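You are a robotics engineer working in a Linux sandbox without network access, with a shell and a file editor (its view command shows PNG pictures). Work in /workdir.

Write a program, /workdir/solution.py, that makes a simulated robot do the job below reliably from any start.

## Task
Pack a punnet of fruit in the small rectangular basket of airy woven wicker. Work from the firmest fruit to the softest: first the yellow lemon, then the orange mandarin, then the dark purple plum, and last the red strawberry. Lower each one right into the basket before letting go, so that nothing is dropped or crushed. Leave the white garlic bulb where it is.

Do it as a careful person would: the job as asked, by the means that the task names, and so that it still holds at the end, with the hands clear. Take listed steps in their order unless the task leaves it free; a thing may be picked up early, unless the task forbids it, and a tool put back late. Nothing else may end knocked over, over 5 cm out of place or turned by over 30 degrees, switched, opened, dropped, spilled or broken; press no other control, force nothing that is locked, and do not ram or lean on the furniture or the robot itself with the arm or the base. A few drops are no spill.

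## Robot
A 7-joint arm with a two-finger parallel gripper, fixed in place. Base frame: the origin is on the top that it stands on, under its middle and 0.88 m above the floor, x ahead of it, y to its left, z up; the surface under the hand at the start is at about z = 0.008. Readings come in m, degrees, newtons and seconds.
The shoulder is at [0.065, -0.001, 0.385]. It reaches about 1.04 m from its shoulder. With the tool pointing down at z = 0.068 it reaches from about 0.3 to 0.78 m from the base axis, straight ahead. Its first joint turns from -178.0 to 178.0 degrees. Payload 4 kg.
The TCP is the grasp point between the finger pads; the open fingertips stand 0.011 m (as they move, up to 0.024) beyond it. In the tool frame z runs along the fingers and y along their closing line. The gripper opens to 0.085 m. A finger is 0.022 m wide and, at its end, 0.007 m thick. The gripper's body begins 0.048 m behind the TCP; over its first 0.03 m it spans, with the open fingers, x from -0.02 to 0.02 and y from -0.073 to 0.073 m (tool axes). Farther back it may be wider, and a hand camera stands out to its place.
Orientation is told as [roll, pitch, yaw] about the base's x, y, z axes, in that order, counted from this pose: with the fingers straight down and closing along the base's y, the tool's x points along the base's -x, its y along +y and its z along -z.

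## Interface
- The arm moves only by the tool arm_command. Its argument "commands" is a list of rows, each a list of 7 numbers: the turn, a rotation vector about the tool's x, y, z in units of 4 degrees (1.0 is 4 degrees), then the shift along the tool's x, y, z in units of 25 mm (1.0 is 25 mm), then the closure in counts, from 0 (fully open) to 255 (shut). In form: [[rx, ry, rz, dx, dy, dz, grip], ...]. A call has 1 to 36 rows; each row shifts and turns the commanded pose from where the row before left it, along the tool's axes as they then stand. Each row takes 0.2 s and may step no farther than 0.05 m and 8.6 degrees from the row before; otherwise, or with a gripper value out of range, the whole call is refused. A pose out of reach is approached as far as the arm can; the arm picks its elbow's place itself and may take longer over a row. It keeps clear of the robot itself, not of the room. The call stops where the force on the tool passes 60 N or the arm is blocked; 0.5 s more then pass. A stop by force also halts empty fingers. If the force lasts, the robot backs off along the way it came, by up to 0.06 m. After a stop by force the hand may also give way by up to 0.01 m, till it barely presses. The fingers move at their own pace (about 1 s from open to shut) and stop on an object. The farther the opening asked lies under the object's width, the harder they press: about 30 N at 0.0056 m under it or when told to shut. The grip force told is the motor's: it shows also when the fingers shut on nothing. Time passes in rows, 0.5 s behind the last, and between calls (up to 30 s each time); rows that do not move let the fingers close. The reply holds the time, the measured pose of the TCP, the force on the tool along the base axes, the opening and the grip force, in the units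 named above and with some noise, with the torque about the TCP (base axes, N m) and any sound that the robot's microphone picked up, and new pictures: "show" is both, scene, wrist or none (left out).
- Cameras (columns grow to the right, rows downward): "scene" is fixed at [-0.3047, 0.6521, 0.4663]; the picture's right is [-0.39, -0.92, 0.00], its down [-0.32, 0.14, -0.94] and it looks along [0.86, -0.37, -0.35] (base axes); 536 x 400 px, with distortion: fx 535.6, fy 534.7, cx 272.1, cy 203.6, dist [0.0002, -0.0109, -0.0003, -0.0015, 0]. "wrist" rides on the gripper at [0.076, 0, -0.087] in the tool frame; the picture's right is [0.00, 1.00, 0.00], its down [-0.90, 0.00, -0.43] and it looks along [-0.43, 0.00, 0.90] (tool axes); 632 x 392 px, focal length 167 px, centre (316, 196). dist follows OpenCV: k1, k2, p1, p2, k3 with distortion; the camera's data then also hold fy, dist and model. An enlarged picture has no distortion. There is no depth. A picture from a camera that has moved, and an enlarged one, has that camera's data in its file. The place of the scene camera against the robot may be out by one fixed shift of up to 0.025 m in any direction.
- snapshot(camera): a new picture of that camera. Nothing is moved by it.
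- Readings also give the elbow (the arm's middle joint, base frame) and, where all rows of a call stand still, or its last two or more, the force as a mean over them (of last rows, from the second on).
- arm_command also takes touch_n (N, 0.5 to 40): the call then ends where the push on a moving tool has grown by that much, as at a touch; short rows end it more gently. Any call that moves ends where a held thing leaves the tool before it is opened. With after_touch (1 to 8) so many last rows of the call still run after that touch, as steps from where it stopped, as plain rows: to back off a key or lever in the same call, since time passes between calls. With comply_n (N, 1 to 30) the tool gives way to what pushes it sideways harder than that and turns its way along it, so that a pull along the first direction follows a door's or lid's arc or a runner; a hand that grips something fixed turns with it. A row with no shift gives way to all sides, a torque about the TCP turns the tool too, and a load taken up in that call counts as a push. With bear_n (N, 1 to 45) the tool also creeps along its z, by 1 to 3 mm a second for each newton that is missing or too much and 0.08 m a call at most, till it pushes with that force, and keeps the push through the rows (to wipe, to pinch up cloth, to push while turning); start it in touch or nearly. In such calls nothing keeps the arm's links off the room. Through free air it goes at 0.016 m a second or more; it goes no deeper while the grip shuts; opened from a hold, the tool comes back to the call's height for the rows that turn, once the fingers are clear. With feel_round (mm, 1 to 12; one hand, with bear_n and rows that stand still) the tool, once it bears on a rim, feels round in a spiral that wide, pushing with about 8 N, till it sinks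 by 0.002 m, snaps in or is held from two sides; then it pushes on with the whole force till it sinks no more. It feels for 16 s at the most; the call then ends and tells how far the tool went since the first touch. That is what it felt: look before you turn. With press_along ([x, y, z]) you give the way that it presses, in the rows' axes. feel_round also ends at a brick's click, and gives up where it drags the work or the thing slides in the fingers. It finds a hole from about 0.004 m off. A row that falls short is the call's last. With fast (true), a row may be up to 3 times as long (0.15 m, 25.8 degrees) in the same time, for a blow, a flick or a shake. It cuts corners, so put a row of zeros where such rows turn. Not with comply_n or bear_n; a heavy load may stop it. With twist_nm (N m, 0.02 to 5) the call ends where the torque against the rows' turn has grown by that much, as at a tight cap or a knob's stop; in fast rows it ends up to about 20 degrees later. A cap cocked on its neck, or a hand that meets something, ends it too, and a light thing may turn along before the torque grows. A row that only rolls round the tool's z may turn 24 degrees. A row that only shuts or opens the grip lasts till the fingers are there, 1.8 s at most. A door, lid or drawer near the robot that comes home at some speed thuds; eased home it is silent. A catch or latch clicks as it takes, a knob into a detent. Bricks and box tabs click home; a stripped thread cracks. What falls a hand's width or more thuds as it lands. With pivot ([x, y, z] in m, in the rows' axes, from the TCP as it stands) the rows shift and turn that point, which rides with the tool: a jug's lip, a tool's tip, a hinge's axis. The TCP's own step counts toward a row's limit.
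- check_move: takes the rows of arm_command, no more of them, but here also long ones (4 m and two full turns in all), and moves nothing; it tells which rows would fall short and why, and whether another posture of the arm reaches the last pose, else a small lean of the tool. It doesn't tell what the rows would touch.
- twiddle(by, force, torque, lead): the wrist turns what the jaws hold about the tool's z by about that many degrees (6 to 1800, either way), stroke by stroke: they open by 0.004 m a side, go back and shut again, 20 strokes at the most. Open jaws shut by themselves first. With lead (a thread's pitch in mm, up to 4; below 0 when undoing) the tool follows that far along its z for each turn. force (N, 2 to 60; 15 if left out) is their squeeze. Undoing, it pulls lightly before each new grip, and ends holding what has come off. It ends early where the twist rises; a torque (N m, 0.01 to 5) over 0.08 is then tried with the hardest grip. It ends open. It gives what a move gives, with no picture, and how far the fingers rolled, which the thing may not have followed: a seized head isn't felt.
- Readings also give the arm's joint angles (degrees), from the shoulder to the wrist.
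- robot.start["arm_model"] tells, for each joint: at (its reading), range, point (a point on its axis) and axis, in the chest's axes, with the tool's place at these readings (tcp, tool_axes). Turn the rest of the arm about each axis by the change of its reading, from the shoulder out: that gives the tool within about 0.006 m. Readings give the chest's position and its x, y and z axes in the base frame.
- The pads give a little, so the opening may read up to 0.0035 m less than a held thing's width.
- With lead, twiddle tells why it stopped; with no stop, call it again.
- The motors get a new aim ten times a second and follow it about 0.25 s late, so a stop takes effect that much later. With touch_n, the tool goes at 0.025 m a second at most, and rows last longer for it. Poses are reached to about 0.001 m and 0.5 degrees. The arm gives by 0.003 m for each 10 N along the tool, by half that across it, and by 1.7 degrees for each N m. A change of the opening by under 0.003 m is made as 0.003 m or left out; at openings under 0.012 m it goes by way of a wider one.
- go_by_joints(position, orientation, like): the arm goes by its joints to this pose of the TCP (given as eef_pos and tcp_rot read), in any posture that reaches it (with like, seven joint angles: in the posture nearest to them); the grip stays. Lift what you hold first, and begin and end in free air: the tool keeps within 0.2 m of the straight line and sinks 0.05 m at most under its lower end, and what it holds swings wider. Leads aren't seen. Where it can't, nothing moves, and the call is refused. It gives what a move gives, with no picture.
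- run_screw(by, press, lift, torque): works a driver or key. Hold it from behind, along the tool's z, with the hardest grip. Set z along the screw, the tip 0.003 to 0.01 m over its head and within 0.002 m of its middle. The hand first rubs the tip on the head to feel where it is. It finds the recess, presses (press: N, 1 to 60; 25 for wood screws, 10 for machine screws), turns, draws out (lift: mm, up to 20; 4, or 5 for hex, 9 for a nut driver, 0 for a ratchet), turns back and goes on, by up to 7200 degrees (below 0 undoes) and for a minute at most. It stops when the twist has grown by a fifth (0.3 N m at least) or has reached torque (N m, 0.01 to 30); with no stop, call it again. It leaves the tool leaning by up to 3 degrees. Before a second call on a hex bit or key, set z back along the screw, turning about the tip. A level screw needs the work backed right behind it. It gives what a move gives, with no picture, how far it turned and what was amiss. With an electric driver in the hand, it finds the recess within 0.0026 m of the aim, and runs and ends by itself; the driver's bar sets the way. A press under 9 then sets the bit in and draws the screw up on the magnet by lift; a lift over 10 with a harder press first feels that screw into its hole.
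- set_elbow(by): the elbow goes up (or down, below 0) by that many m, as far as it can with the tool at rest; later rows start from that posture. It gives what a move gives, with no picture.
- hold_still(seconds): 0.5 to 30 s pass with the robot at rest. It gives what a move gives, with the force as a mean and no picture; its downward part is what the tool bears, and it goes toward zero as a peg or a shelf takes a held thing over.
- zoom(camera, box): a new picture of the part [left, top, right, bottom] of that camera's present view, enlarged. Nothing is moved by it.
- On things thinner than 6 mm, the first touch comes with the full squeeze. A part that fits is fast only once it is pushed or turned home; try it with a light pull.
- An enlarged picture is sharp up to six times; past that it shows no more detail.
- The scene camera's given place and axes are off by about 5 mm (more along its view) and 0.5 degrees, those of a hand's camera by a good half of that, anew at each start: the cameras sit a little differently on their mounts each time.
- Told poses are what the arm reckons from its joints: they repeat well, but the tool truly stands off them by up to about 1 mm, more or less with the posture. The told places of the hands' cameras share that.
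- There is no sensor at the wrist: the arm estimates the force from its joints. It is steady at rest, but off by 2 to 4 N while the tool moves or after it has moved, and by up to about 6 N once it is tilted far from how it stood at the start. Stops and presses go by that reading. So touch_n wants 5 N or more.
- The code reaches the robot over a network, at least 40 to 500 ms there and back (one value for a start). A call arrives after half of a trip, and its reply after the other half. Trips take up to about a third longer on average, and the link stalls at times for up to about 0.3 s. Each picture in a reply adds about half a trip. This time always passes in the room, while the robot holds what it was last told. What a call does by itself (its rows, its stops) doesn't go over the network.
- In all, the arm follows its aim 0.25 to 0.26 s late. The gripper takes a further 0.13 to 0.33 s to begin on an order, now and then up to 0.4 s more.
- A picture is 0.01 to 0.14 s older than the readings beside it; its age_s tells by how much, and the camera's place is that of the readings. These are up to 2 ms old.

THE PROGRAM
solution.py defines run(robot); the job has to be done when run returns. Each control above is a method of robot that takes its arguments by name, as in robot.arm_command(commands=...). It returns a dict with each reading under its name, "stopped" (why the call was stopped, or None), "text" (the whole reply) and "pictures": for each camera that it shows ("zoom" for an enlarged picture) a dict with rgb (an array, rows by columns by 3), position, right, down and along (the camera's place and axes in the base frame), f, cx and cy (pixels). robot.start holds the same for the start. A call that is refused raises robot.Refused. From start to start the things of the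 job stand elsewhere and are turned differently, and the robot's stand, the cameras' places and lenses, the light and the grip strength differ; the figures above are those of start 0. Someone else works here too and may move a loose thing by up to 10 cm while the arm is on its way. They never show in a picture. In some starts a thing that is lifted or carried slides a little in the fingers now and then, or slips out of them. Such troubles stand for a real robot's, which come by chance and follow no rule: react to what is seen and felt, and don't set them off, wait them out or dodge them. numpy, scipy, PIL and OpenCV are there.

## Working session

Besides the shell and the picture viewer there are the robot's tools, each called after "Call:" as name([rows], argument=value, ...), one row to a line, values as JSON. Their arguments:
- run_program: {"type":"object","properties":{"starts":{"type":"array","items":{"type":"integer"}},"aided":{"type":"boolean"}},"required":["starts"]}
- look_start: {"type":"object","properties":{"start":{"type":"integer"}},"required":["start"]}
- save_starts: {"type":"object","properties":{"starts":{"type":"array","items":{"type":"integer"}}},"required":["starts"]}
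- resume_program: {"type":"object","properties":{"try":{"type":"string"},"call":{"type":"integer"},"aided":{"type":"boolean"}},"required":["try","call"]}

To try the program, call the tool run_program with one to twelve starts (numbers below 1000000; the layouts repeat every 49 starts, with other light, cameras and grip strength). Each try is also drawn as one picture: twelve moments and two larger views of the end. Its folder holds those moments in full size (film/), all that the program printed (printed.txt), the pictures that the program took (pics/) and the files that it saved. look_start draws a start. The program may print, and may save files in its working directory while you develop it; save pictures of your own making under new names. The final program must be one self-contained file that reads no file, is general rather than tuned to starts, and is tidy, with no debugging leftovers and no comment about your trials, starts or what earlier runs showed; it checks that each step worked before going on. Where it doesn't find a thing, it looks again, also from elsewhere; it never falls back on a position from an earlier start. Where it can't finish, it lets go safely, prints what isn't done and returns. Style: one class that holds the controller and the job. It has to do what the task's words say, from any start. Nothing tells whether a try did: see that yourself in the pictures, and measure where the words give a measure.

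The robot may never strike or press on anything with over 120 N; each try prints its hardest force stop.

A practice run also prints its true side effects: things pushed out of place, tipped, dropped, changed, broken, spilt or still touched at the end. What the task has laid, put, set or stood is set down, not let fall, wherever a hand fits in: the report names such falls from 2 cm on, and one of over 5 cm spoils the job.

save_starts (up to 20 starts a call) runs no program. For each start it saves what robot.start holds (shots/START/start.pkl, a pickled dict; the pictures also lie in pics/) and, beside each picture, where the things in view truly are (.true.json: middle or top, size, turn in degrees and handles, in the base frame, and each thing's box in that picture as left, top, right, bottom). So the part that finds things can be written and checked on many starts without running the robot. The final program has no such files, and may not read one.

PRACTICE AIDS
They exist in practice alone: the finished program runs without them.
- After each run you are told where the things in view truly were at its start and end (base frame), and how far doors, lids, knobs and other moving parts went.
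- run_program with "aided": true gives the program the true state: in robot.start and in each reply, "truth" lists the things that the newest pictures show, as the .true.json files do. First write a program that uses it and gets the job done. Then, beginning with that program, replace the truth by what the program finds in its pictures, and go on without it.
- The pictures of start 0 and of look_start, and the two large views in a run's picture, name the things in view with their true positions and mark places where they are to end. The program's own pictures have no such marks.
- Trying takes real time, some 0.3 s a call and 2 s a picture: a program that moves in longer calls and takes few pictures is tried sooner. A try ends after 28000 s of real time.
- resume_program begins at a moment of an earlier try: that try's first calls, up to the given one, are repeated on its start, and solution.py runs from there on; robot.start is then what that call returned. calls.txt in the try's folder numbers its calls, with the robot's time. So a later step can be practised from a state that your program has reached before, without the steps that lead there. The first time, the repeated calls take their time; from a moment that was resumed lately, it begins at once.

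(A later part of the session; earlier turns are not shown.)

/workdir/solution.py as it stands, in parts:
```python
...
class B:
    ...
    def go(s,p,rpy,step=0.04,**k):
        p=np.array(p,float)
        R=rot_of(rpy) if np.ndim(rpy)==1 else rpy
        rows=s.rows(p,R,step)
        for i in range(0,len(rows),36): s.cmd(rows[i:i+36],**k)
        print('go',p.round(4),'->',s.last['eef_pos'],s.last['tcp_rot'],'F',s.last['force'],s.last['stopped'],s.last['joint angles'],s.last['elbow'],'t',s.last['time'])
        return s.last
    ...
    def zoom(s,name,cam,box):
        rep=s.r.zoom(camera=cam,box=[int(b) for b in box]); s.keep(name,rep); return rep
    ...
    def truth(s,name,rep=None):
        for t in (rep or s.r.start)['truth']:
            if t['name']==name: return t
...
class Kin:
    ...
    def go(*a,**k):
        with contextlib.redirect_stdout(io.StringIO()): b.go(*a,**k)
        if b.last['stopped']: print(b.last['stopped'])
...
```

```bash
cd /workdir; cat > dev/layout.py <<'EOF'
import numpy as np,sys,cv2
from scipy.spatial.transform import Rotation as Rot
from scipy.optimize import differential_evolution
R0=np.diag([-1.,1,-1])
FR=[('lemon',(.0425,.029,.028),.012),('mandarin',(.0315,.0315,.0235),.011),('plum',(.0255,.0255,.0265),.012),('straw',(.0145,.0145,.0135),.008)]
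def hand(w):
    prof=np.array([(0,0,.011),(.007,0,.011),(.0125,.005,.009),(.0135,.02,.009),(.0145,.035,.009),(.0156,.039,.011),(.021,.042,.0135),(.028,.045,.0135),(.032,.051,.0135),(.032,.057,.0135)])
    prof=np.vstack([prof,[(0.0665-w/2 if w<.06 else .036,.098,.0135)]])
    L=np.r_[0,np.cumsum(np.linalg.norm(np.diff(prof[:,:2],axis=0),axis=1))]
    l=np.unique(np.r_[L,np.arange(0,L[-1],.005)])
    P=[]
    for y,h,x in zip(*[np.interp(l,L,prof[:,k]) for k in range(3)]):
        for sx in (-1,0,1):
            for sy in (-1,1): P.append((sx*x,sy*(w/2+y),-h))
    for sx in(-1,1):
        for sy in (-1,1):
            for h in (.01,.02,.03): P.append((sx*.011,sy*(w/2+.007),-h));P.append((sx*.011,sy*(w/2),-h))
            for h in (.043,.055,.07): P.append((sx*.018,sy*(w/2+.008),-h))
    return np.array(P)
def sph(n):
    i=np.arange(n)+.5; z=1-2*i/n; a=i*2.39996; r=np.sqrt(1-z*z); return np.stack([r*np.cos(a),r*np.sin(a),z],1)
SP=sph(140)
H=[hand(2*f[1][1]+.004) for f in FR]
def pocket(P):
    q=np.abs(P[...,:2])-[.121-.011,.051-.011]
    d=.011-(np.linalg.norm(np.maximum(q,0),axis=-1)+np.minimum(q.max(-1),0)); h=P[...,2]-.07
    return np.where((d>0)&(h>0),np.hypot(d,h),np.maximum(d,h))
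def ell(P,c,yaw,r):
    d=P-c[:,None]; cs,sn=np.cos(yaw)[:,None],np.sin(yaw)[:,None]
    q=np.stack([d[...,0]*cs+d[...,1]*sn,-d[...,0]*sn+d[...,1]*cs,d[...,2]],-1)
    k0=np.linalg.norm(q/r,axis=-1); k1=np.linalg.norm(q/r/r,axis=-1); return k0*(k0-1)/k1
def ev(X,detail=False):
    X=X.T.reshape(-1,4,5); placed=[]; out=[]
    for i,(n,r,d) in enumerate(FR):
        r=np.array(r); s,t,th,al,be=X[:,i].T
        R=Rot.from_euler('xyz',np.stack([al,be,th-90],1),degrees=True).as_matrix()@R0
        c=np.stack([s,t,np.full_like(s,.004+r[2])],1); yaw=np.radians(th-90)
        Hp=np.einsum('nij,pj->npi',R,H[i]+[0,0,d])+c[:,None]
        F=np.einsum('nij,pj->npi',Rot.from_euler('z',yaw[:,None]).as_matrix(),SP*r)+c[:,None]
        fl=Hp[...,2].min(1)-.004
        sw=lambda A:np.concatenate([A-k*R[:,None,:,2] for k in (0,.012,.03)],1)
        Hp,F=sw(Hp),sw(F)
        hw=pocket(Hp).min(1); fw=pocket(F).min(1); hf=ff=np.full_like(s,.05)
        for p in placed: hf=np.minimum(hf,ell(Hp,*p).min(1)); ff=np.minimum(ff,ell(F,*p).min(1))
        placed.append((c,yaw,r)); out+= [hw,hf,fw+.002,ff+.002,.008+3*(fl-.004)]
    out=np.array(out)
    if detail: return out.reshape(4,5)
    return np.log(np.exp(-out/.0006).sum(0))*.0006+1e-6*np.abs(X[:,:,3:]).sum((1,2))*4
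if __name__=='__main__':
    A,Bt,seed=map(float,sys.argv[1:4])
    bd=[(-.1,.1),(-.04,.04),(-90,90),(-A,A+1e-6),(-Bt,Bt+1e-6)]*4; bd[0]=(-.1,0.0); bd[2]=(-45,45)
    r=differential_evolution(ev,bd,popsize=4,maxiter=500,seed=int(seed),vectorized=True,updating='deferred',polish=False,tol=0,recombination=.9,mutation=(.4,.9),strategy='randtobest1bin')
    np.set_printoptions(suppress=True,linewidth=150)
    print(A,Bt,'score',round(-r.fun*1000,1)); print(np.hstack([(r.x.reshape(4,5)*[1000,1000,1,1,1]).round(0),(ev(r.x[:,None],True)*1000).round(1)]))
EOF
export OMP_NUM_THREADS=1; time ( (for s in 1 2 3; do python3 dev/layout.py 0 0 $s; done > /tmp/l0.txt) & (for s in 1 2 3; do python3 dev/layout.py 16 0 $s; done > /tmp/l1.txt); wait ); cat /tmp/l0.txt /tmp/l1.txt
```

```text
0.0 0.0 score 0.2
[[-60.  -11.   26.    0.    0.    1.   50.    1.9  52.   44. ]
 [ -2.   19.  -16.    0.    0.    1.5   1.2   2.6   7.   33.5]
 [ 67.    0.  -42.    0.    0.    1.    1.5  27.8  16.6  39.5]
 [ 11.  -28.   -0.    0.    0.    4.6   4.5  10.3   5.   12.5]]
0.0 0.0 score -0.3
[[-60.   11.  -27.    0.    0.    0.8  50.    1.9  52.   44. ]
 [  5.    4.   31.    0.    0.    1.    0.9  17.3   5.9  33.5]
 [ 60.  -26.   11.    0.    0.    0.5   0.6   1.5   8.1  39.5]
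 [ 67.   29.   -1.    0.    0.    3.8   3.9   9.7  17.8  12.5]]
0.0 0.0 score 0.9
[[-57.    9.  -26.    0.    0.    2.1  50.    3.3  52.   44. ]
 [ 53.   20.    0.    0.    0.    2.4  25.3   2.2  47.7  33.5]
 [ 19.  -26.   -1.    0.    0.    6.7   3.5   1.9   2.1  39.5]
 [-11.    0.   55.    0.    0.    2.1   2.3  38.6   2.3  12.5]]
16.0 0.0 score 4.8
[[-73.   -8.   33.  -15.    0.    6.3  50.    6.5  52.   16.5]
 [ -5.   15.  -20.  -13.    0.    6.5   6.6   6.6  12.3   7.2]
 [ 76.   14.   31.   16.    0.    6.1   6.9  13.5  24.5  12.4]
 [ 43.  -27.   -0.    0.    0.    6.1   6.   11.7  14.7  12.5]]
16.0 0.0 score 5.5
[[-70.   -2.    0.  -16.    0.    7.   50.    8.7  52.   14. ]
 [ 63.   15.   -0.   13.    0.    6.9  35.1   6.9  52.    7.2]
 [  5.  -20.  -12.    3.    0.    6.8   6.6   7.9  13.2  34.8]
 [ -5.   25.   -2.   -3.    0.    7.5   6.8  13.9   7.6   8.3]]
16.0 0.0 score 4.2
[[-74.   -8.   34.  -14.    0.    5.7  50.    5.9  52.   16.6]
 [ 67.  -16.    0.   14.    0.    5.5  36.3   5.8  52.    5.8]
 [ 19.   21.   15.   16.    0.    5.7   6.    6.5   6.   12.4]
 [-19.   -0.  -45.    0.    0.    6.    5.9  38.6   6.   12.5]]
real	1m48.299s
user	3m3.760s
sys	0m30.676s
```

```bash
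cd /workdir; export OMP_NUM_THREADS=1; sed -i 's/maxiter=500/maxiter=700/' dev/layout.py; time ( (for s in 1 2 3 4 5 6; do python3 dev/layout.py 24 0 $s; done > /tmp/l0.txt) & (for s in 1 2 3 4 5 6; do python3 dev/layout.py 22 15 $s; done > /tmp/l1.txt); wait ); cat /tmp/l0.txt /tmp/l1.txt
```

```text
24.0 0.0 score 1.4
[[ -0.   11.   31.   11.    0.    4.8  50.    3.2  52.   23.8]
 [-63.    3.  -36.   -5.    0.    2.3   3.   18.7   3.2  22.2]
 [ 58.  -14.   46.  -15.    0.    2.    6.6  14.1   3.4  14.1]
 [ 65.   29.   -1.   -2.    0.    3.8   3.7   9.6   5.4  10.3]]
24.0 0.0 score 4.2
[[-74.   -8.   34.  -14.    0.    5.7  50.    5.9  52.   16.6]
 [ 67.  -16.   -0.   14.    0.    5.5  36.3   5.8  52.    5.8]
 [ 20.   21.   15.   16.    0.    5.8   5.9   6.4   6.   12.2]
 [-19.   -0.  -45.    0.    0.    6.1   5.9  38.6   6.   12.5]]
24.0 0.0 score 4.2
[[-74.   -8.   34.  -14.    0.    5.8  50.    6.   52.   16.6]
 [ 67.  -16.   -0.   14.    0.    5.5  36.2   5.8  52.    5.8]
 [ 19.   21.   15.   16.    0.    5.7   5.9   6.4   6.   12.3]
 [-20.    1.  -45.   -1.    0.    6.    5.8  37.7   6.2  11. ]]
24.0 0.0 score 3.4
[[-74.    8.  -34.  -15.    0.    5.9  50.    6.3  52.   16.5]
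 [ 46.   18.    8.    0.    0.    8.1  31.    4.2  52.   33.5]
 [ -3.  -21.  -11.    2.    0.    5.7   5.5   6.6   8.   36.5]
 [ 66.  -29.    0.    0.    0.    4.2   4.2   9.8   6.8  12.5]]
24.0 0.0 score 5.5
[[-71.    2.   -0.  -19.    0.    7.   50.    8.7  52.    8.7]
 [ 63.  -15.   -0.   13.    0.    6.8  35.6   6.9  52.    7.1]
 [  4.   20.   11.    2.    0.    6.9   6.6   7.8  13.9  36.4]
 [ -5.  -25.    1.   -3.    0.    7.7   6.8  13.6   7.9   8.6]]
24.0 0.0 score 3.5
[[-74.    8.  -34.  -15.    0.    5.9  50.    6.3  52.   16.5]
 [ 46.   18.   -6.   -0.    0.    8.3  31.8   4.2  52.   33.5]
 [ -3.  -21.  -11.    0.    0.    5.7   5.4   6.5   8.3  39.5]
 [ 66.  -29.    0.    0.    0.    4.3   4.3   9.9   6.9  12.5]]
22.0 15.0 score 2.4
[[ -0.   -9.  -24.    0.   -3.    5.6  50.    3.8  52.   42.2]
 [-60.   11.   34.    3.   15.    3.2   4.   10.2   3.9  20.2]
 [ 78.  -11.  -42.   13.   -0.    3.6   4.1  17.2  22.   16.9]
 [ 61.   31.   -0.   -3.    4.    4.4   4.3   7.4   6.1   6. ]]
22.0 15.0 score 5.8
[[-70.   -3.    0.  -19.   -0.    7.3  50.    8.   52.    9.1]
 [ 63.   14.   -0.   13.   -0.    7.2  34.6   7.9  52.    7.5]
 [  6.  -20.  -17.    0.  -11.    8.3   7.8   7.8  11.2  33.4]
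 [ -6.   24.   -3.   -4.   -0.    7.6   6.7  14.6   8.    8. ]]
22.0 15.0 score 6.1
[[-72.    6.  -33.  -16.   -8.    7.5  50.    8.7  52.    9.4]
 [ 62.  -14.   -0.   13.    0.    7.6  33.8   7.6  52.    7.9]
 [  9.   19.   20.    2.   12.    7.5   7.2   8.4   8.1  29.8]
 [ -8.  -25.    0.   -2.   -1.    8.1   7.9  13.4   9.6   9.3]]
22.0 15.0 score 4.5
[[-72.    6.  -31.  -14.   -1.    7.3  50.    7.5  52.   16.4]
 [ 18.   17.   -6.   -0.    0.   12.    9.1   5.4  26.8  33.5]
 [ 73.  -20.   12.   14.   -9.    6.8   6.9   7.4  10.5  11.7]
 [ -6.  -32.   -4.    0.   -9.    5.5   5.4   6.8   8.1   7.5]]
22.0 15.0 score 5.7
[[-72.   -6.   33.  -16.    6.    7.5  50.    7.8  52.   11.4]
 [ -6.   14.  -28.  -10.   10.    7.6   7.7   8.3  10.1   8.4]
 [ 70.   15.   33.   15.    4.    6.9   7.4  12.7  20.9  11.1]
 [ 61.  -31.   -0.   -0.   -8.    7.2   7.7   7.7   7.2   8.1]]
22.0 15.0 score 4.1
[[-72.   -4.    1.  -20.   -0.    5.8  50.    6.6  52.    7.5]
 [ 47.  -17.  -17.    2.   -6.    7.1  34.1   5.3  52.   26.8]
 [ -0.   22.   12.   -2.    7.    7.4   5.7   5.8   6.8  31.8]
 [ 67.   32.    0.    1.    7.    5.2   5.1   6.3   7.4   7. ]]
real	5m6.258s
user	8m40.638s
sys	1m27.888s
```

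```bash
cd /workdir; df -h . | tail -1; cat > dev/core.py <<'EOF'
"""Pack a lemon, a mandarin, a plum and a strawberry into a wicker basket, firmest first.

A pose is a 6-vector: the TCP's place (m), the hand's lean (a level rotation vector, rad)
and its yaw (rad). A basket is (x, y, heading). All places are in the base frame.
"""
from collections import namedtuple

import cv2
import numpy as np
from scipy.optimize import least_squares
from scipy.spatial.transform import Rotation

# radii: half sizes (m); depth: how far the fingertips reach past the middle (m);
# squeeze: the least grip force that is to hold it (N);
# slot: its place along and across the basket (m), and the hand's turn, roll and pitch there (deg).
Kind = namedtuple("Kind", "radii depth squeeze slot")
Body = namedtuple("Body", "centre axes")

FRUIT = {
    "lemon": Kind(np.array([0.0425, 0.029, 0.028]), 0.013, 6.0, (-0.072, 0.0, 0, -17, 0)),
    "mandarin": Kind(np.array([0.031, 0.031, 0.023]), 0.011, 5.0, (0.064, -0.014, 0, 13, 0)),
    "plum": Kind(np.array([0.0255, 0.024, 0.0265]), 0.013, 3.5, (0.005, 0.020, 14, 0, 6)),
    "strawberry": Kind(np.array([0.0145, 0.013, 0.0135]), 0.009, 2.5, (-0.006, -0.025, 0, 0, 0)),
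}

BASKET_HALF = np.array([0.125, 0.055])
BASKET_CORNER = 0.015
BASKET_WALL = 0.004
BASKET_RIM = 0.070
MUG_RADIUS, MUG_TOP = 0.045, 0.110

# The fixed kitchen: the drainboard's level, the back wall, and the highest TCP level at which
# the arm, with its elbow swung out to the left, passes under the hood over the corner.
BOARD_Z = 0.008
WALL_X = 0.724
LOW_Z = 0.17
SWING = np.radians(68)

SURVEY = np.array([0.34, 0.38, 0.35, 0.0, -0.24, 0.0])
SURVEY_JOINTS = np.array([100.0, 56.0, 92.0, 92.0, -55.0, 84.0, 160.0])
MAX_OPENING = 0.085
DOWN = np.diag([-1.0, 1.0, -1.0])
UP = np.array([0.0, 0.0, 1.0])


class PunnetPacker:
    """The robot's controller and the packing job."""

    def __init__(self, robot):
        self.robot = robot
        self.state = robot.start
        self.opening = MAX_OPENING
        self.random = np.random.default_rng(0)

        model = robot.start["arm_model"]
        joints = np.array(model["point"] + [model["tcp"]]) + robot.start["chest position"]
        self.shoulder = joints[1]
        self.upper_arm, self.forearm, self.hand_length = np.linalg.norm(
            np.diff(joints[[1, 3, 5, 7]], axis=0), axis=1)

        wrist = robot.start["pictures"]["wrist"]
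        tool = self.axes(self.pose)
        self.lens = {key: wrist[key] for key in ("f", "cx", "cy")}
        self.frame = np.array(wrist["rgb"].shape[1::-1])
        self.mount = tool.T @ (wrist["position"] - self.pose[:3])
        self.mount_axes = tool.T @ np.column_stack([wrist["right"], wrist["down"], wrist["along"]])
        self.mount_error = np.zeros(3)

        self.basket = None
        self.mug = None
        self.fruit = {}
        self.packed = []
        self.held = None
        self.in_hand = None
        self.slot_signs = None

    # ------------------------------------------------------------------ geometry

    @staticmethod
    def wrap(angle):
        return (angle + np.pi) % (2 * np.pi) - np.pi

    @staticmethod
    def unit(vector):
        return vector / np.maximum(np.linalg.norm(vector, axis=-1, keepdims=True), 1e-12)

    @staticmethod
    def spin(yaw):
        return Rotation.from_rotvec(np.multiply.outer(yaw, UP)).as_matrix()

    def axes(self, pose):
        """The tool's axes, as columns, for one pose or many."""
        lean = Rotation.from_rotvec(pose[..., 3:] * [1, 1, 0]).as_matrix()
        return lean @ self.spin(pose[..., 5]) @ DOWN

    def pose_of(self, place, axes):
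        fingers = axes[..., 2]
        lean = self.unit(np.cross(fingers, UP)) * np.arccos(np.clip(-fingers[..., 2:], -1, 1))
        level = Rotation.from_rotvec(-lean).as_matrix() @ axes @ DOWN
        yaw = np.arctan2(level[..., 1, 0], level[..., 0, 0])
        return np.concatenate([place, lean[..., :2], yaw[..., None]], axis=-1)

    @property
    def pose(self):
        turn = Rotation.from_euler("xyz", self.state["tcp_rot"], degrees=True).as_matrix()
        return self.pose_of(np.array(self.state["eef_pos"]), turn @ DOWN)

    def backed(self, pose, distance):
        """The pose drawn back along the fingers."""
        moved = pose.copy()
        moved[..., :3] -= self.axes(pose)[..., 2] * np.asarray(distance)[..., None]
        return moved

    def raised(self, pose, height):
        """The pose drawn back along the fingers till the TCP is at that height."""
        return self.backed(pose, (pose[..., 2] - height) / self.axes(pose)[..., 2, 2])

    def in_basket_frame(self, points):
        return (points - [*self.basket[:2], 0.0]) @ self.spin(self.basket[2])

    def inside_basket(self, point):
        return bool(np.all(np.abs(self.in_basket_frame(point)[:2]) < BASKET_HALF))

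    # ------------------------------------------------------------------ the arm

    def arm_frame(self, pose):
        """The wrist's place and distance, and the axes out to it, to the left and up."""
        wrist = self.backed(pose, self.hand_length)[..., :3]
        span = np.linalg.norm(wrist - self.shoulder, axis=-1, keepdims=True)
        out = (wrist - self.shoulder) / span
        left = self.unit(np.cross(UP, out))
        return wrist, span, out, left, np.cross(out, left)

    def swing(self):
        """How far the elbow is swung out to the left, about the line from shoulder to wrist."""
        _, _, _, left, up = self.arm_frame(self.pose)
        elbow = np.array(self.state["elbow"]) - self.shoulder
        return np.arctan2(elbow @ left, elbow @ up)

    def elbow_at(self, pose, swing):
        _, span, out, left, up = self.arm_frame(pose)
        along = (span ** 2 + self.upper_arm ** 2 - self.forearm ** 2) / (2 * span)
        aside = np.sqrt(np.maximum(self.upper_arm ** 2 - along ** 2, 0.0))
        return self.shoulder + along * out + aside * (np.cos(swing) * up + np.sin(swing) * left)

    def last_joint(self, pose, swing=SWING):
        """The angle that the arm's last joint takes at a pose."""
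        axes = self.axes(pose)
        forearm = self.arm_frame(pose)[0] - self.elbow_at(pose, swing)
        hinge = np.cross(forearm, axes[..., 2])
        return np.arctan2(np.sum(hinge * axes[..., 0], -1), -np.sum(hinge * axes[..., 1], -1))

    def strain(self, pose):
        """Zero where the arm takes a pose with ease; grows near the ends of its reach and joints."""
        span = self.arm_frame(pose)[1][..., 0]
        joint = self.last_joint(pose)
        too_far = np.maximum(span - (self.upper_arm + self.forearm - 0.014), 0.0)
        too_near = np.maximum(0.28 - span, 0.0)
        twisted = np.maximum(joint - np.radians(145), 0) + np.maximum(-joint - np.radians(160), 0)
        return too_far + too_near + 0.03 * twisted

    def counts(self):
        return int(np.clip(round(255 * (1 - self.opening / MAX_OPENING)), 0, 255))

    def command(self, rows, **options):
        self.state = self.robot.arm_command(commands=np.asarray(rows, float).tolist(), **options)
        if self.held and self.state["grasp_force"] < 0.3 * FRUIT[self.held].squeeze:
            self.rest()
            if self.state["grasp_force"] < 0.3 * FRUIT[self.held].squeeze:
                self.regain_hold()

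    def rest(self, seconds=0.5):
        self.state = self.robot.hold_still(seconds=seconds)

    @staticmethod
    def line(start, goal, step=0.03):
        """Poses one row apart from start to goal."""
        change = goal - start
        turn = np.linalg.norm(change[3:5]) + abs(change[5])
        count = int(np.ceil(max(np.linalg.norm(change[:3]) / step, turn / np.radians(7.5), 1)))
        return start + np.linspace(0, 1, count + 1)[1:, None] * change

    def follow(self, path, **options):
        """Run along the poses; returns why the arm stopped, or None."""
        for first in range(0, len(path), 30):
            poses = np.vstack([self.pose, path[first:first + 30]])
            axes = self.axes(poses)
            back = axes[:-1].transpose(0, 2, 1)
            turns = Rotation.from_matrix(back @ axes[1:]).as_rotvec(degrees=True) / 4
            shifts = np.einsum("nij,nj->ni", back, np.diff(poses[:, :3], axis=0)) / 0.025
            if np.linalg.norm(turns[0]) > 2.1 or np.linalg.norm(shifts[0]) > 1.95:
                return "it fell short"
            grip = np.full((len(turns), 1), self.counts())
            self.command(np.hstack([turns, shifts, grip]), **options)
            if self.state["stopped"]:
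                return self.state["stopped"]
        return None

    def off_by(self, goal):
        """The way from the present pose to the goal, turning the short way round."""
        change = goal - self.pose
        change[5] = self.wrap(change[5])
        return change

    def move(self, goal, step=0.03, **options):
        """Go straight to a pose nearby; returns why the arm stopped, or None."""
        return self.follow(self.line(self.pose, self.pose + self.off_by(goal), step), **options)

    def arrive(self, goal):
        """Go straight to a pose in free air, and make sure of it."""
        for _ in range(3):
            change = self.off_by(goal)
            if np.linalg.norm(change[:3]) < 0.0015 and np.linalg.norm(change[3:]) < 0.012:
                return
            stopped = self.move(goal)
            if stopped:
                raise RuntimeError(f"the arm was stopped: {stopped}")
        if np.linalg.norm(self.off_by(goal)[:3]) > 0.005:
            raise RuntimeError("a pose was out of reach")

    def feel_down(self, goal, step):
        """Go gently to a pose; False if something is in the way."""
        for _ in range(4):
            before = np.array(self.state["force"])
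            if not self.move(goal, step, touch_n=6.0):
                return True
            left = np.linalg.norm(self.off_by(goal)[:3])
            if left < 0.002:
                return True
            if np.linalg.norm(self.state["force"] - before) > 3.5:
                return False
        return False

    def keep_elbow_out(self):
        swing = self.swing()
        if abs(swing - SWING) > np.radians(8):
            rise = self.elbow_at(self.pose, SWING)[2] - self.elbow_at(self.pose, swing)[2]
            if abs(rise) > 0.015:
                self.state = self.robot.set_elbow(by=float(rise))

    def travel(self, goal):
        """Cross the counter: over what stands on it, under the hood, turning away from the wall."""
        start, goal = self.pose, goal.copy()
        joint_now = np.radians(self.state["joint angles"][6])
        joint_turn = self.last_joint(goal) - joint_now
        goal[5] = start[5] + joint_turn - self.wrap(joint_turn - (goal[5] - start[5]))

        for level in (self.travel_height(), self.travel_height() + MUG_TOP - BASKET_RIM):
            for limit in (WALL_X, WALL_X - 0.13):
                stops = [start]
                for end in (start, goal):
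                    over = self.raised(end, max(min(end[2], LOW_Z), level))
                    over[0] = min(over[0], limit)
                    stops.append(over)
                stops.append(goal)
                path = np.vstack([self.line(a, b) for a, b in zip(stops, stops[1:])
                                  if np.abs(a - b).max() > 0.002] or [goal])
                room = self.room_clearance(self.placed_points(path, self.hand_and_load()))
                if room.min() > min(0.015, room[0] - 0.002, room[-1] - 0.002):
                    break
            else:
                continue
            break
        stopped = self.follow(path)
        if stopped:
            raise RuntimeError(f"the arm was stopped: {stopped}")
        self.arrive(goal)

    def travel_height(self):
        """The TCP level at which the fingers and their load pass over the basket and the fruit."""
        hang = 0.025
        if self.held:
            hang = max(hang, self.in_hand.centre[2] + FRUIT[self.held].radii[1] + 0.004)
        return BASKET_RIM + 0.018 + hang

    def take_posture(self):
        """Leave the hood behind and swing the elbow out to the left."""
        away = self.pose
        away[:2] = SURVEY[:2]
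        self.arrive(away)
        like = SURVEY_JOINTS.copy()
        if self.state["joint angles"][1] < 0:
            like[:3] = like[0] - 180, -like[1], like[2] - 180
        goal = SURVEY.copy()
        like[6] = np.degrees(self.last_joint(goal))
        angles = Rotation.from_matrix(self.axes(goal) @ DOWN).as_euler("xyz", degrees=True)
        self.state = self.robot.go_by_joints(
            position=goal[:3].tolist(), orientation=angles.tolist(), like=like.tolist())
        self.keep_elbow_out()
        if self.swing() < SWING - np.radians(20):
            raise RuntimeError("the elbow did not swing out")

    # ------------------------------------------------------------------ the gripper

    @staticmethod
    def tip_reach(opening):
        """How far the fingertips stand beyond the TCP."""
        return np.sqrt(0.0572 ** 2 - (opening / 2 - 0.005) ** 2) - 0.032

    def set_opening(self, opening):
        """Drive the fingers to an opening and wait till they are there or rest on something."""
        self.opening = float(np.clip(opening, 0.0, MAX_OPENING))
        self.state = self.robot.arm_command(commands=[[0, 0, 0, 0, 0, 0, self.counts()]])
        for _ in range(4):
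            width = self.state["grip_width"]
            if abs(width - self.opening) < 0.001 and self.state["grasp_force"] < 1.0:
                return
            self.rest()
            if abs(self.state["grip_width"] - width) < 0.0003:
                return

    def squeeze(self, name, width):
        """Close in small steps till the fruit is held just firmly enough."""
        kind = FRUIT[name]
        opening = width - 0.001 - 0.0005 * kind.squeeze
        while opening > 2 * kind.radii.min() - 0.013:
            self.set_opening(opening)
            if self.state["grasp_force"] >= kind.squeeze:
                return True
            opening -= 0.0033
        return False

    def regain_hold(self):
        """The grip has gone slack: take the fruit again if it is still between the fingers."""
        name = self.held
        if self.sees_in_hand() and self.squeeze(name, self.opening):
            return
        self.held = None
        self.fruit.pop(name, None)
        raise RuntimeError(f"the {name} slipped out of the fingers")

    # ------------------------------------------------------------------ clearances

    def hand_points(self, opening):
        """Points on the hand's skin, in the tool frame."""
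        half, tip = opening / 2, self.tip_reach(opening)
        # Along a finger's back: out from the pad, up from the tip, half its width.
        edge = np.array([(0, 0, 11), (7, 0, 11), (12.5, 5, 9), (14.5, 35, 9), (15.6, 39, 11),
                         (21, 42, 13.5), (28, 45, 13.5), (32, 51, 13.5), (32, 57, 13.5),
                         (max(36, 66.5 - 1000 * half), 98, 13.5)]) / 1000
        run = np.r_[0, np.cumsum(np.linalg.norm(np.diff(edge[:, :2], axis=0), axis=1))]
        marks = np.union1d(run, np.arange(0.0, run[-1], 0.007))
        finger = [[np.interp(mark, run, column) for column in edge.T] for mark in marks]
        finger += [(0.007, up, 0.011) for up in (0.01, 0.02, 0.03)]
        finger += [(0.008, up, 0.018) for up in (0.043, 0.055, 0.07)]
        points = [(x * wide, y * (half + out), tip - up)
                  for out, up, wide in finger for x in (-1, 1) for y in (-1, 1)]
        for x_range, wide, z_range in (((-0.055, -0.03), 0.02, (-0.075, -0.12)),
                                       ((0.06, 0.097), 0.018, (-0.075, -0.11)),
                                       ((0.03, 0.077), 0.047, (-0.14, -0.165))):
            points += [(x, y, z) for x in x_range for y in (-wide, wide) for z in z_range]
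        points += [(0.046 * np.cos(a), 0.046 * np.sin(a), z)
                   for a in np.arange(8) * np.pi / 4 for z in (-0.1, -0.2, -0.31)]
        return np.array(points)

    @staticmethod
    def skin(name, body, count=100):
        """Points spread evenly over a fruit."""
        index = np.arange(count) + 0.5
        z, angle = 1 - 2 * index / count, 2.39996 * index
        ball = np.column_stack([np.sqrt(1 - z * z) * np.cos(angle),
                                np.sqrt(1 - z * z) * np.sin(angle), z])
        return body.centre + (ball * FRUIT[name].radii) @ body.axes.T

    def hand_and_load(self):
        points = self.hand_points(self.opening)
        return np.vstack([points, self.skin(self.held, self.in_hand)]) if self.held else points

    def placed_points(self, poses, points, sweep=(0.0,)):
        """Tool-frame points at each pose, and on the way in along the fingers."""
        swept = np.vstack([points - back * UP for back in sweep])
        return swept @ self.axes(poses).transpose(0, 2, 1) + poses[:, None, :3]

    @staticmethod
    def prism_distance(outside, above):
        """Signed distance from an upright prism, given those from its outline and its top."""
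        return np.where((outside > 0) & (above > 0), np.hypot(outside, above),
                        np.maximum(outside, above))

    def outline_distance(self, points):
        """Signed level distance from the basket's outline, positive outside."""
        over = np.abs(self.in_basket_frame(points)[..., :2]) - (BASKET_HALF - BASKET_CORNER)
        along, across = over[..., 0], over[..., 1]
        return self.prism_distance(along, across) - BASKET_CORNER

    def basket_clearance(self, points, inside):
        outline = self.outline_distance(points)
        level = -outline - BASKET_WALL if inside else outline
        return self.prism_distance(level, points[..., 2] - BASKET_RIM).min(-1)

    def room_clearance(self, points):
        distance = WALL_X - points[..., 0]
        if self.mug is not None:
            level = np.linalg.norm(points[..., :2] - self.mug, axis=-1) - MUG_RADIUS
            distance = np.minimum(distance, self.prism_distance(level, points[..., 2] - MUG_TOP))
        return distance.min(-1)

    def fruit_clearance(self, points, but):
        least = np.full(len(points), 0.1)
        for name, body in self.fruit.items():
            if name != but and np.linalg.norm(points[:, 0] - body.centre, axis=1).min() < 0.2:
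                radii = FRUIT[name].radii + 0.0005
                scaled = (points - body.centre) @ (body.axes / radii)
                size = np.linalg.norm(scaled, axis=-1)
                distance = size * (size - 1) / np.linalg.norm(scaled / radii, axis=-1)
                least = np.minimum(least, distance.min(-1))
        return least

    @staticmethod
    def soft_least(values, softness=0.0015):
        return -softness * np.logaddexp.reduce(-np.array(values) / softness, axis=0)

    # ------------------------------------------------------------------ planning

    @staticmethod
    def half_height(name, axes):
        return np.linalg.norm(axes[..., 2, :] * FRUIT[name].radii, axis=-1)

    @staticmethod
    def width_along(name, body, direction):
        return 2 * np.linalg.norm(direction @ body.axes * FRUIT[name].radii, axis=-1)

    def grasp_poses(self, name, turns):
        """The hand round a fruit, for each of these leans and yaws."""
        kind, body = FRUIT[name], self.fruit[name]
        poses = np.hstack([np.tile(body.centre, (len(turns), 1)), turns])
        return self.backed(poses, self.tip_reach(2 * kind.radii[1]) - kind.depth)

    def plan_grasp(self, name, shunned=()):
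        """The pose to take a fruit from, and the opening to come in with."""
        kind, body = FRUIT[name], self.fruit[name]
        outward = np.arctan2(*(body.centre - self.shoulder)[1::-1])
        leans = [(size * np.sin(outward + way), -size * np.cos(outward + way))
                 for size, way in [(np.radians(size), 0.0) for size in range(0, 46, 3)]
                 + [(0.25, way) for way in np.arange(1, 8) * np.pi / 4]]
        if name == "lemon":
            length = np.arctan2(body.axes[1, 0], body.axes[0, 0])
            yaws = length + np.radians([-16, -8, 0, 8, 16, 164, 172, 180, 188, 196])
        else:
            yaws = self.pose[5] + np.radians(np.arange(0, 360, 10))
        poses = self.grasp_poses(name, np.array([(*lean, yaw) for lean in leans for yaw in yaws]))
        axes = self.axes(poses)
        widths = self.width_along(name, body, axes[..., 1])
        inside = self.inside_basket(body.centre)
        ground = body.centre[2] - self.half_height(name, body.axes)
        strain = self.strain(poses) + self.strain(self.raised(poses, self.hover_height(name)))
        cost = (3 * strain + 0.012 * np.linalg.norm(poses[:, 3:5], axis=1)
                + 0.02 * np.abs(axes[:, 2, 1])
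                + 0.0006 * np.abs(self.last_joint(poses) - np.radians(self.state["joint angles"][6])))
        if name == "lemon":
            cost += 0.03 * np.abs(axes[..., 1] @ body.axes[:, 0])
        for pose in shunned:
            cost += 0.02 * np.cos(poses[:, 5] - pose[5]) ** 8

        options = []
        for gap in (0.014, 0.007):
            opening = 2 * kind.radii[1] + gap
            points = self.placed_points(poses, self.hand_points(opening), (0.0, 0.015, 0.04))
            clear = self.soft_least([
                np.full(len(poses), 0.014), self.fruit_clearance(points, name),
                self.basket_clearance(points, inside), self.room_clearance(points) - 0.008,
                0.006 + 3 * (points[..., 2].min(-1) - ground - 0.002)])
            total = cost - clear - 0.6 * gap
            best = np.argmin(total)
            options.append((total[best], clear[best], poses[best], widths[best] + gap))
        _, clear, pose, opening = min(options, key=lambda option: option[0])
        if clear < -0.006 or self.strain(pose) > 0.012:
            raise RuntimeError(f"there is no way to get at the {name}")
        return pose, opening

    def hover_height(self, name):
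        return max(self.fruit[name].centre[2] + 0.1, BASKET_RIM + 0.05)

    def plan_basket_view(self):
        """A pose over the basket, the fingers along its length, from which the camera sees it."""
        poses, cost = [], []
        for yaw in self.basket[2] + np.array([-0.5, 0.5]) * np.pi:
            ahead = self.spin(yaw)[:, 0]
            for shift in np.arange(0.045, -0.06, -0.015):
                for lean in (0.0, 0.2):
                    poses.append([*(self.basket[:2] + shift * ahead[:2]), 0.155,
                                  lean * ahead[1], -lean * ahead[0], yaw])
                    cost.append(-0.05 * shift + 0.002 * lean + 0.002 * (ahead[0] + ahead[1]))
        poses = np.array(poses)
        room = self.room_clearance(self.placed_points(poses, self.hand_and_load()))
        return poses[np.argmin(cost + 0.3 * self.strain(poses) - np.minimum(room, 0.025))]

    def slot_for(self, name):
        """The fruit's usual place in the basket, with the plum's side towards the wall."""
        along, across, turn, roll, pitch = FRUIT[name].slot
        end, side = self.slot_signs
        return np.array([end * along, side * across,
                         *np.radians([end * side * turn, end * roll, side * pitch])])

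    def release_poses(self, choices, flip):
        """The hand's poses that stand the held fruit on the basket's floor at these choices."""
        along, across, turn, roll, pitch = choices.T
        tilt = Rotation.from_euler("xyz", np.column_stack([roll, pitch, turn - np.pi / 2]))
        axes = self.spin(self.basket[2]) @ tilt.as_matrix() @ self.spin(flip) @ DOWN
        fruit_axes = axes @ self.in_hand.axes
        height = BASKET_WALL + self.half_height(self.held, fruit_axes)
        centres = (np.column_stack([along, across, height]) @ self.spin(self.basket[2]).T
                   + [*self.basket[:2], 0.0])
        return self.pose_of(centres - axes @ self.in_hand.centre, axes), fruit_axes

    def plan_release(self):
        """The pose that sets the held fruit down with most room, and how much room that is."""
        name = self.held
        slot = self.slot_for(name)
        flip = np.pi * (np.cos(self.pose[5] - self.basket[2] + np.pi / 2) < 0)
        hand = self.hand_points(self.release_opening())
        load = self.skin(name, self.in_hand)

        def judge(choices):
            poses, fruit_axes = self.release_poses(choices, flip)
            fingers = self.placed_points(poses, hand, (0.0, 0.012, 0.03))
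            fruit = self.placed_points(poses, load, (0.0, 0.015, 0.035))
            clear = self.soft_least([
                self.basket_clearance(fingers, True), self.fruit_clearance(fingers, name),
                self.basket_clearance(fruit, True) + 0.002, self.fruit_clearance(fruit, name) + 0.002,
                self.room_clearance(fingers) - 0.005,
                0.008 + 3 * (fingers[..., 2].min(-1) - BASKET_WALL - 0.003)], 0.0008)
            stray = np.linalg.norm(choices[:, :2] - slot[:2], axis=1)
            cost = (np.logaddexp(0, (0.007 - clear) / 0.001) * 0.001
                    + 0.6 * np.minimum(stray, 0.008) * (name != "strawberry") + 0.03 * stray
                    + 0.002 * np.linalg.norm(choices[:, 2:] - slot[2:], axis=1)
                    + 0.012 * (1 - fruit_axes[:, 2, 2]) + self.strain(poses))
            return cost, clear, poses

        span = np.array([0.09, 0.035, 1.2, 0.35, 0.4])
        results = [self.search(judge, slot, 0.2 * span, span)]
        if results[0][1] < 0.003:
            seeds = self.random.uniform(-span, span, (1500, 5)) * [1, 1, 1, 0.7, 0.5]
            costs = np.concatenate([judge(part)[0] for part in np.split(seeds, 6)])
            results += [self.search(judge, seeds[index], 0.15 * span, span)
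                        for index in np.argsort(costs)[:4]]
        _, clear, pose = min(results, key=lambda result: result[0])
        return pose, clear

    def search(self, judge, mean, spread, span):
        """Cross-entropy search for the cheapest choice within the span."""
        best = mean
        for _ in range(14):
            choices = np.clip(mean + spread * self.random.standard_normal((90, len(mean))), -span, span)
            choices[0] = best
            verdict = judge(choices)
            order = np.argsort(verdict[0])
            best, elite = choices[order[0]], choices[order[:12]]
            mean, spread = elite.mean(0), 0.5 * spread + 0.5 * elite.std(0)
        return [part[order[0]] for part in verdict]

    def release_opening(self):
        return self.state["grip_width"] + 0.0065

#VISION#

    # ------------------------------------------------------------------ the job

    def pick(self, name, shunned):
        """Come down on a fruit in stages, looking anew at each, and lift it."""
        kind = FRUIT[name]
        grasp, opening = self.plan_grasp(name, shunned)
        self.opening = min(opening, MAX_OPENING)
        self.travel(self.raised(grasp, self.hover_height(name)))
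        sightings = []
        if self.look_at_fruit(name, sightings) > 0.03:
            raise RuntimeError(f"the {name} has been moved")

        grasp, opening = self.plan_grasp(name, shunned)
        self.opening = min(opening, MAX_OPENING)
        if np.linalg.norm(self.off_by(grasp)[3:]) > 0.25:
            self.travel(self.raised(grasp, self.hover_height(name)))
        self.arrive(self.backed(grasp, 0.09))
        for back in (kind.radii[2] + kind.depth + 0.012, 0.0):
            goal = self.backed(grasp, back)
            if back:
                self.arrive(goal)
            elif not self.feel_down(goal, 0.005):
                shunned.append(grasp)
                raise RuntimeError(f"the fingers met something beside the {name}")
            if self.look_at_fruit(name, sightings) > 0.009:
                raise RuntimeError(f"the {name} has been moved")
            grasp = self.grasp_poses(name, grasp[None, 3:])[0]
        if np.linalg.norm(self.off_by(grasp)[:3]) > 0.002:
            self.feel_down(grasp, 0.003)

        body, axes = self.fruit[name], self.axes(self.pose)
        if not self.squeeze(name, self.width_along(name, body, axes[:, 1])):
            shunned.append(grasp)
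            raise RuntimeError(f"the fingers closed beside the {name}")
        self.held = name
        self.in_hand = Body(axes.T @ (body.centre - self.pose[:3]) * [1, 0, 1], axes.T @ body.axes)
        self.note_hold()
        del self.fruit[name]
        stopped = self.move(self.raised(self.pose, self.travel_height()), 0.015)
        if stopped:
            raise RuntimeError(f"the arm was stopped: {stopped}")

    def view_basket(self):
        """Go over the basket and find it and what lies in it, following it if it was moved."""
        for _ in range(4):
            self.keep_elbow_out()
            self.travel(self.plan_basket_view())
            if self.look_at_basket() < 0.03:
                return
        raise RuntimeError("the basket does not stay in view")

    def place(self):
        """Lower the held fruit onto the basket's floor and let go."""
        name = self.held
        self.view_basket()
        if self.slot_signs is None:
            ahead = self.spin(self.basket[2])[0]
            self.slot_signs = (1 if ahead[0] < 0 else -1, 1 if ahead[1] > 0 else -1)
        self.check_hold()
        release, clear = self.plan_release()
        print(f"{name}: setting it down with {1000 * clear:.0f} mm of room")
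        self.arrive(self.raised(release, self.travel_height()))
        if self.look_at_basket() > 0.004 or self.check_hold() > 0.003:
            raise RuntimeError("the basket or the fruit has shifted")

        if not self.feel_down(self.backed(release, 0.012), 0.005):
            raise RuntimeError(f"the {name} met something on its way down")
        self.check_hold()
        self.feel_down(self.backed(self.pose, -self.gap_below()), 0.002)
        if self.gap_below() > 0.008:
            raise RuntimeError(f"the {name} did not get down to the basket's floor")
        self.let_go()

    def held_body(self):
        axes = self.axes(self.pose)
        return Body(self.pose[:3] + axes @ self.in_hand.centre, axes @ self.in_hand.axes)

    def gap_below(self, ground=BASKET_WALL):
        """How far the hand can go along the fingers till the fruit or a fingertip is down."""
        body = self.held_body()
        tips = self.placed_points(self.pose[None], self.hand_points(self.opening))[0, :, 2].min()
        lowest = min(body.centre[2] - self.half_height(self.held, body.axes), tips - 0.001)
        return (lowest - ground) / -self.axes(self.pose)[2, 2]

    def let_go(self):
        name, self.fruit[self.held] = self.held, self.held_body()
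        opening, self.held = self.release_opening(), None
        self.set_opening(opening)
        if self.state["grasp_force"] > 1.0:
            self.set_opening(opening + 0.004)
        self.move(self.backed(self.pose, 0.03), 0.008)
        self.withdraw()

    def withdraw(self):
        """Draw the hand back along the fingers till it is above everything."""
        if self.pose[2] < self.travel_height() - 0.003:
            self.move(self.raised(self.pose, self.travel_height()), 0.02)

    def pack(self, name):
        """Get one fruit into the basket, starting afresh after each setback."""
        shunned = []
        for _ in range(10):
            try:
                self.withdraw()
                if not self.held:
                    if name not in self.fruit:
                        self.survey(name)
                    self.pick(name, shunned)
                self.place()
                self.packed.append(name)
                self.view_basket()
                if name in self.fruit and self.inside_basket(self.fruit[name].centre):
                    return True
                self.packed.remove(name)
            except (RuntimeError, self.robot.Refused) as setback:
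                print(f"{name}: {setback}")
        return False

    def run(self):
        self.take_posture()
        self.survey(None)
        for name in FRUIT:
            if not self.pack(name):
                break
        self.withdraw()
        print("packed", self.packed)


def run(robot):
    PunnetPacker(robot).run()
EOF
cat > dev/vision_truth.py <<'EOF'
    # ------------------------------------------------------------------ pictures

    def picture(self, points, tag):
        pose = self.pose; axes = self.axes(pose)
        seen = (points - pose[:3] - axes @ self.mount) @ (axes @ self.mount_axes)
        px = self.lens["f"] * seen[:, :2] / np.maximum(seen[:, 2:], 0.02) + [self.lens["cx"], self.lens["cy"]]
        low, high = np.clip(px.min(0), 0, self.frame - 30), np.clip(px.max(0), 30, self.frame)
        rep = self.robot.zoom(camera="wrist", box=[int(v) for v in (*low, *high)])
        self.log(tag, rep)
        self.truth = {t["name"]: t for t in rep["truth"]}
        return rep["pictures"]["zoom"]

    def log(self, tag, rep):
        import pickle
        for k, p in rep["pictures"].items():
            p = dict(p); p["png"] = cv2.imencode(".png", p.pop("rgb"))[1]
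            with open("log.pkl", "ab") as f:
                pickle.dump(dict(tag=tag, pic=p, truth=rep.get("truth"), pose=self.pose, held=self.held, in_hand=self.in_hand, opening=self.opening,
                                 state={k: v for k, v in self.state.items() if k not in ("pictures", "text", "truth")}), f)

    @staticmethod
    def cube(centre, half):
        return centre + np.array([(x, y, z) for x in (-1, 1) for y in (-1, 1) for z in (-1, 1)]) * half

    def tbody(self, name):
        t = self.truth[name]
        return Body(np.array(t["centre"]), self.spin(np.radians(t["yaw"])))

    def tbasket(self):
        t = self.truth["condiment basket"]; a = np.radians(t["yaw"])
        if self.basket is not None and np.cos(a - self.basket[2]) < 0: a += np.pi
        return np.array([*t["centre"][:2], a])

    def survey(self, name):
        if name is not None:
            self.travel(SURVEY)
        self.log("start", self.robot.start) if name is None else None
        self.log("cal", self.robot.zoom(camera="wrist", box=[216, 205, 416, 329]))
        self.log("wide", self.robot.snapshot(camera="wrist"))
        rep = self.robot.zoom(camera="wrist", box=[126, 0, 506, 236]); self.log("survey", rep)
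        self.truth = {t["name"]: t for t in rep["truth"]}
        self.basket = self.tbasket(); self.mug = np.array([0.619, 0.395])
        for n in FRUIT:
            if n in self.truth: self.fruit[n] = self.tbody(n)
        print("survey", self.state["joint angles"], np.degrees(self.swing()), np.degrees(self.last_joint(self.pose)), self.state["time"])

    def look_at_fruit(self, name, sightings):
        self.picture(self.cube(self.fruit[name].centre, FRUIT[name].radii.max() + (0.015 if sightings else 0.05)), f"fruit{len(sightings)}:{name}")
        sightings.append(1)
        if name not in self.truth:
            del self.fruit[name]; raise RuntimeError(f"the {name} is gone")
        old, self.fruit[name] = self.fruit[name], self.tbody(name)
        moved = np.linalg.norm(old.centre - self.fruit[name].centre)
        if moved > 0.003: print("moved", name, len(sightings), old.centre, self.fruit[name].centre, self.state["time"])
        return moved

    def look_at_basket(self):
        box = self.cube(np.array([0, 0, 0.035]), [0.15, 0.075, 0.035]) @ self.spin(self.basket[2]).T + [*self.basket[:2], 0]
        self.picture(box, "basket")
        old, self.basket = self.basket, self.tbasket()
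        for n in self.packed:
            if n in self.truth: self.fruit[n] = self.tbody(n)
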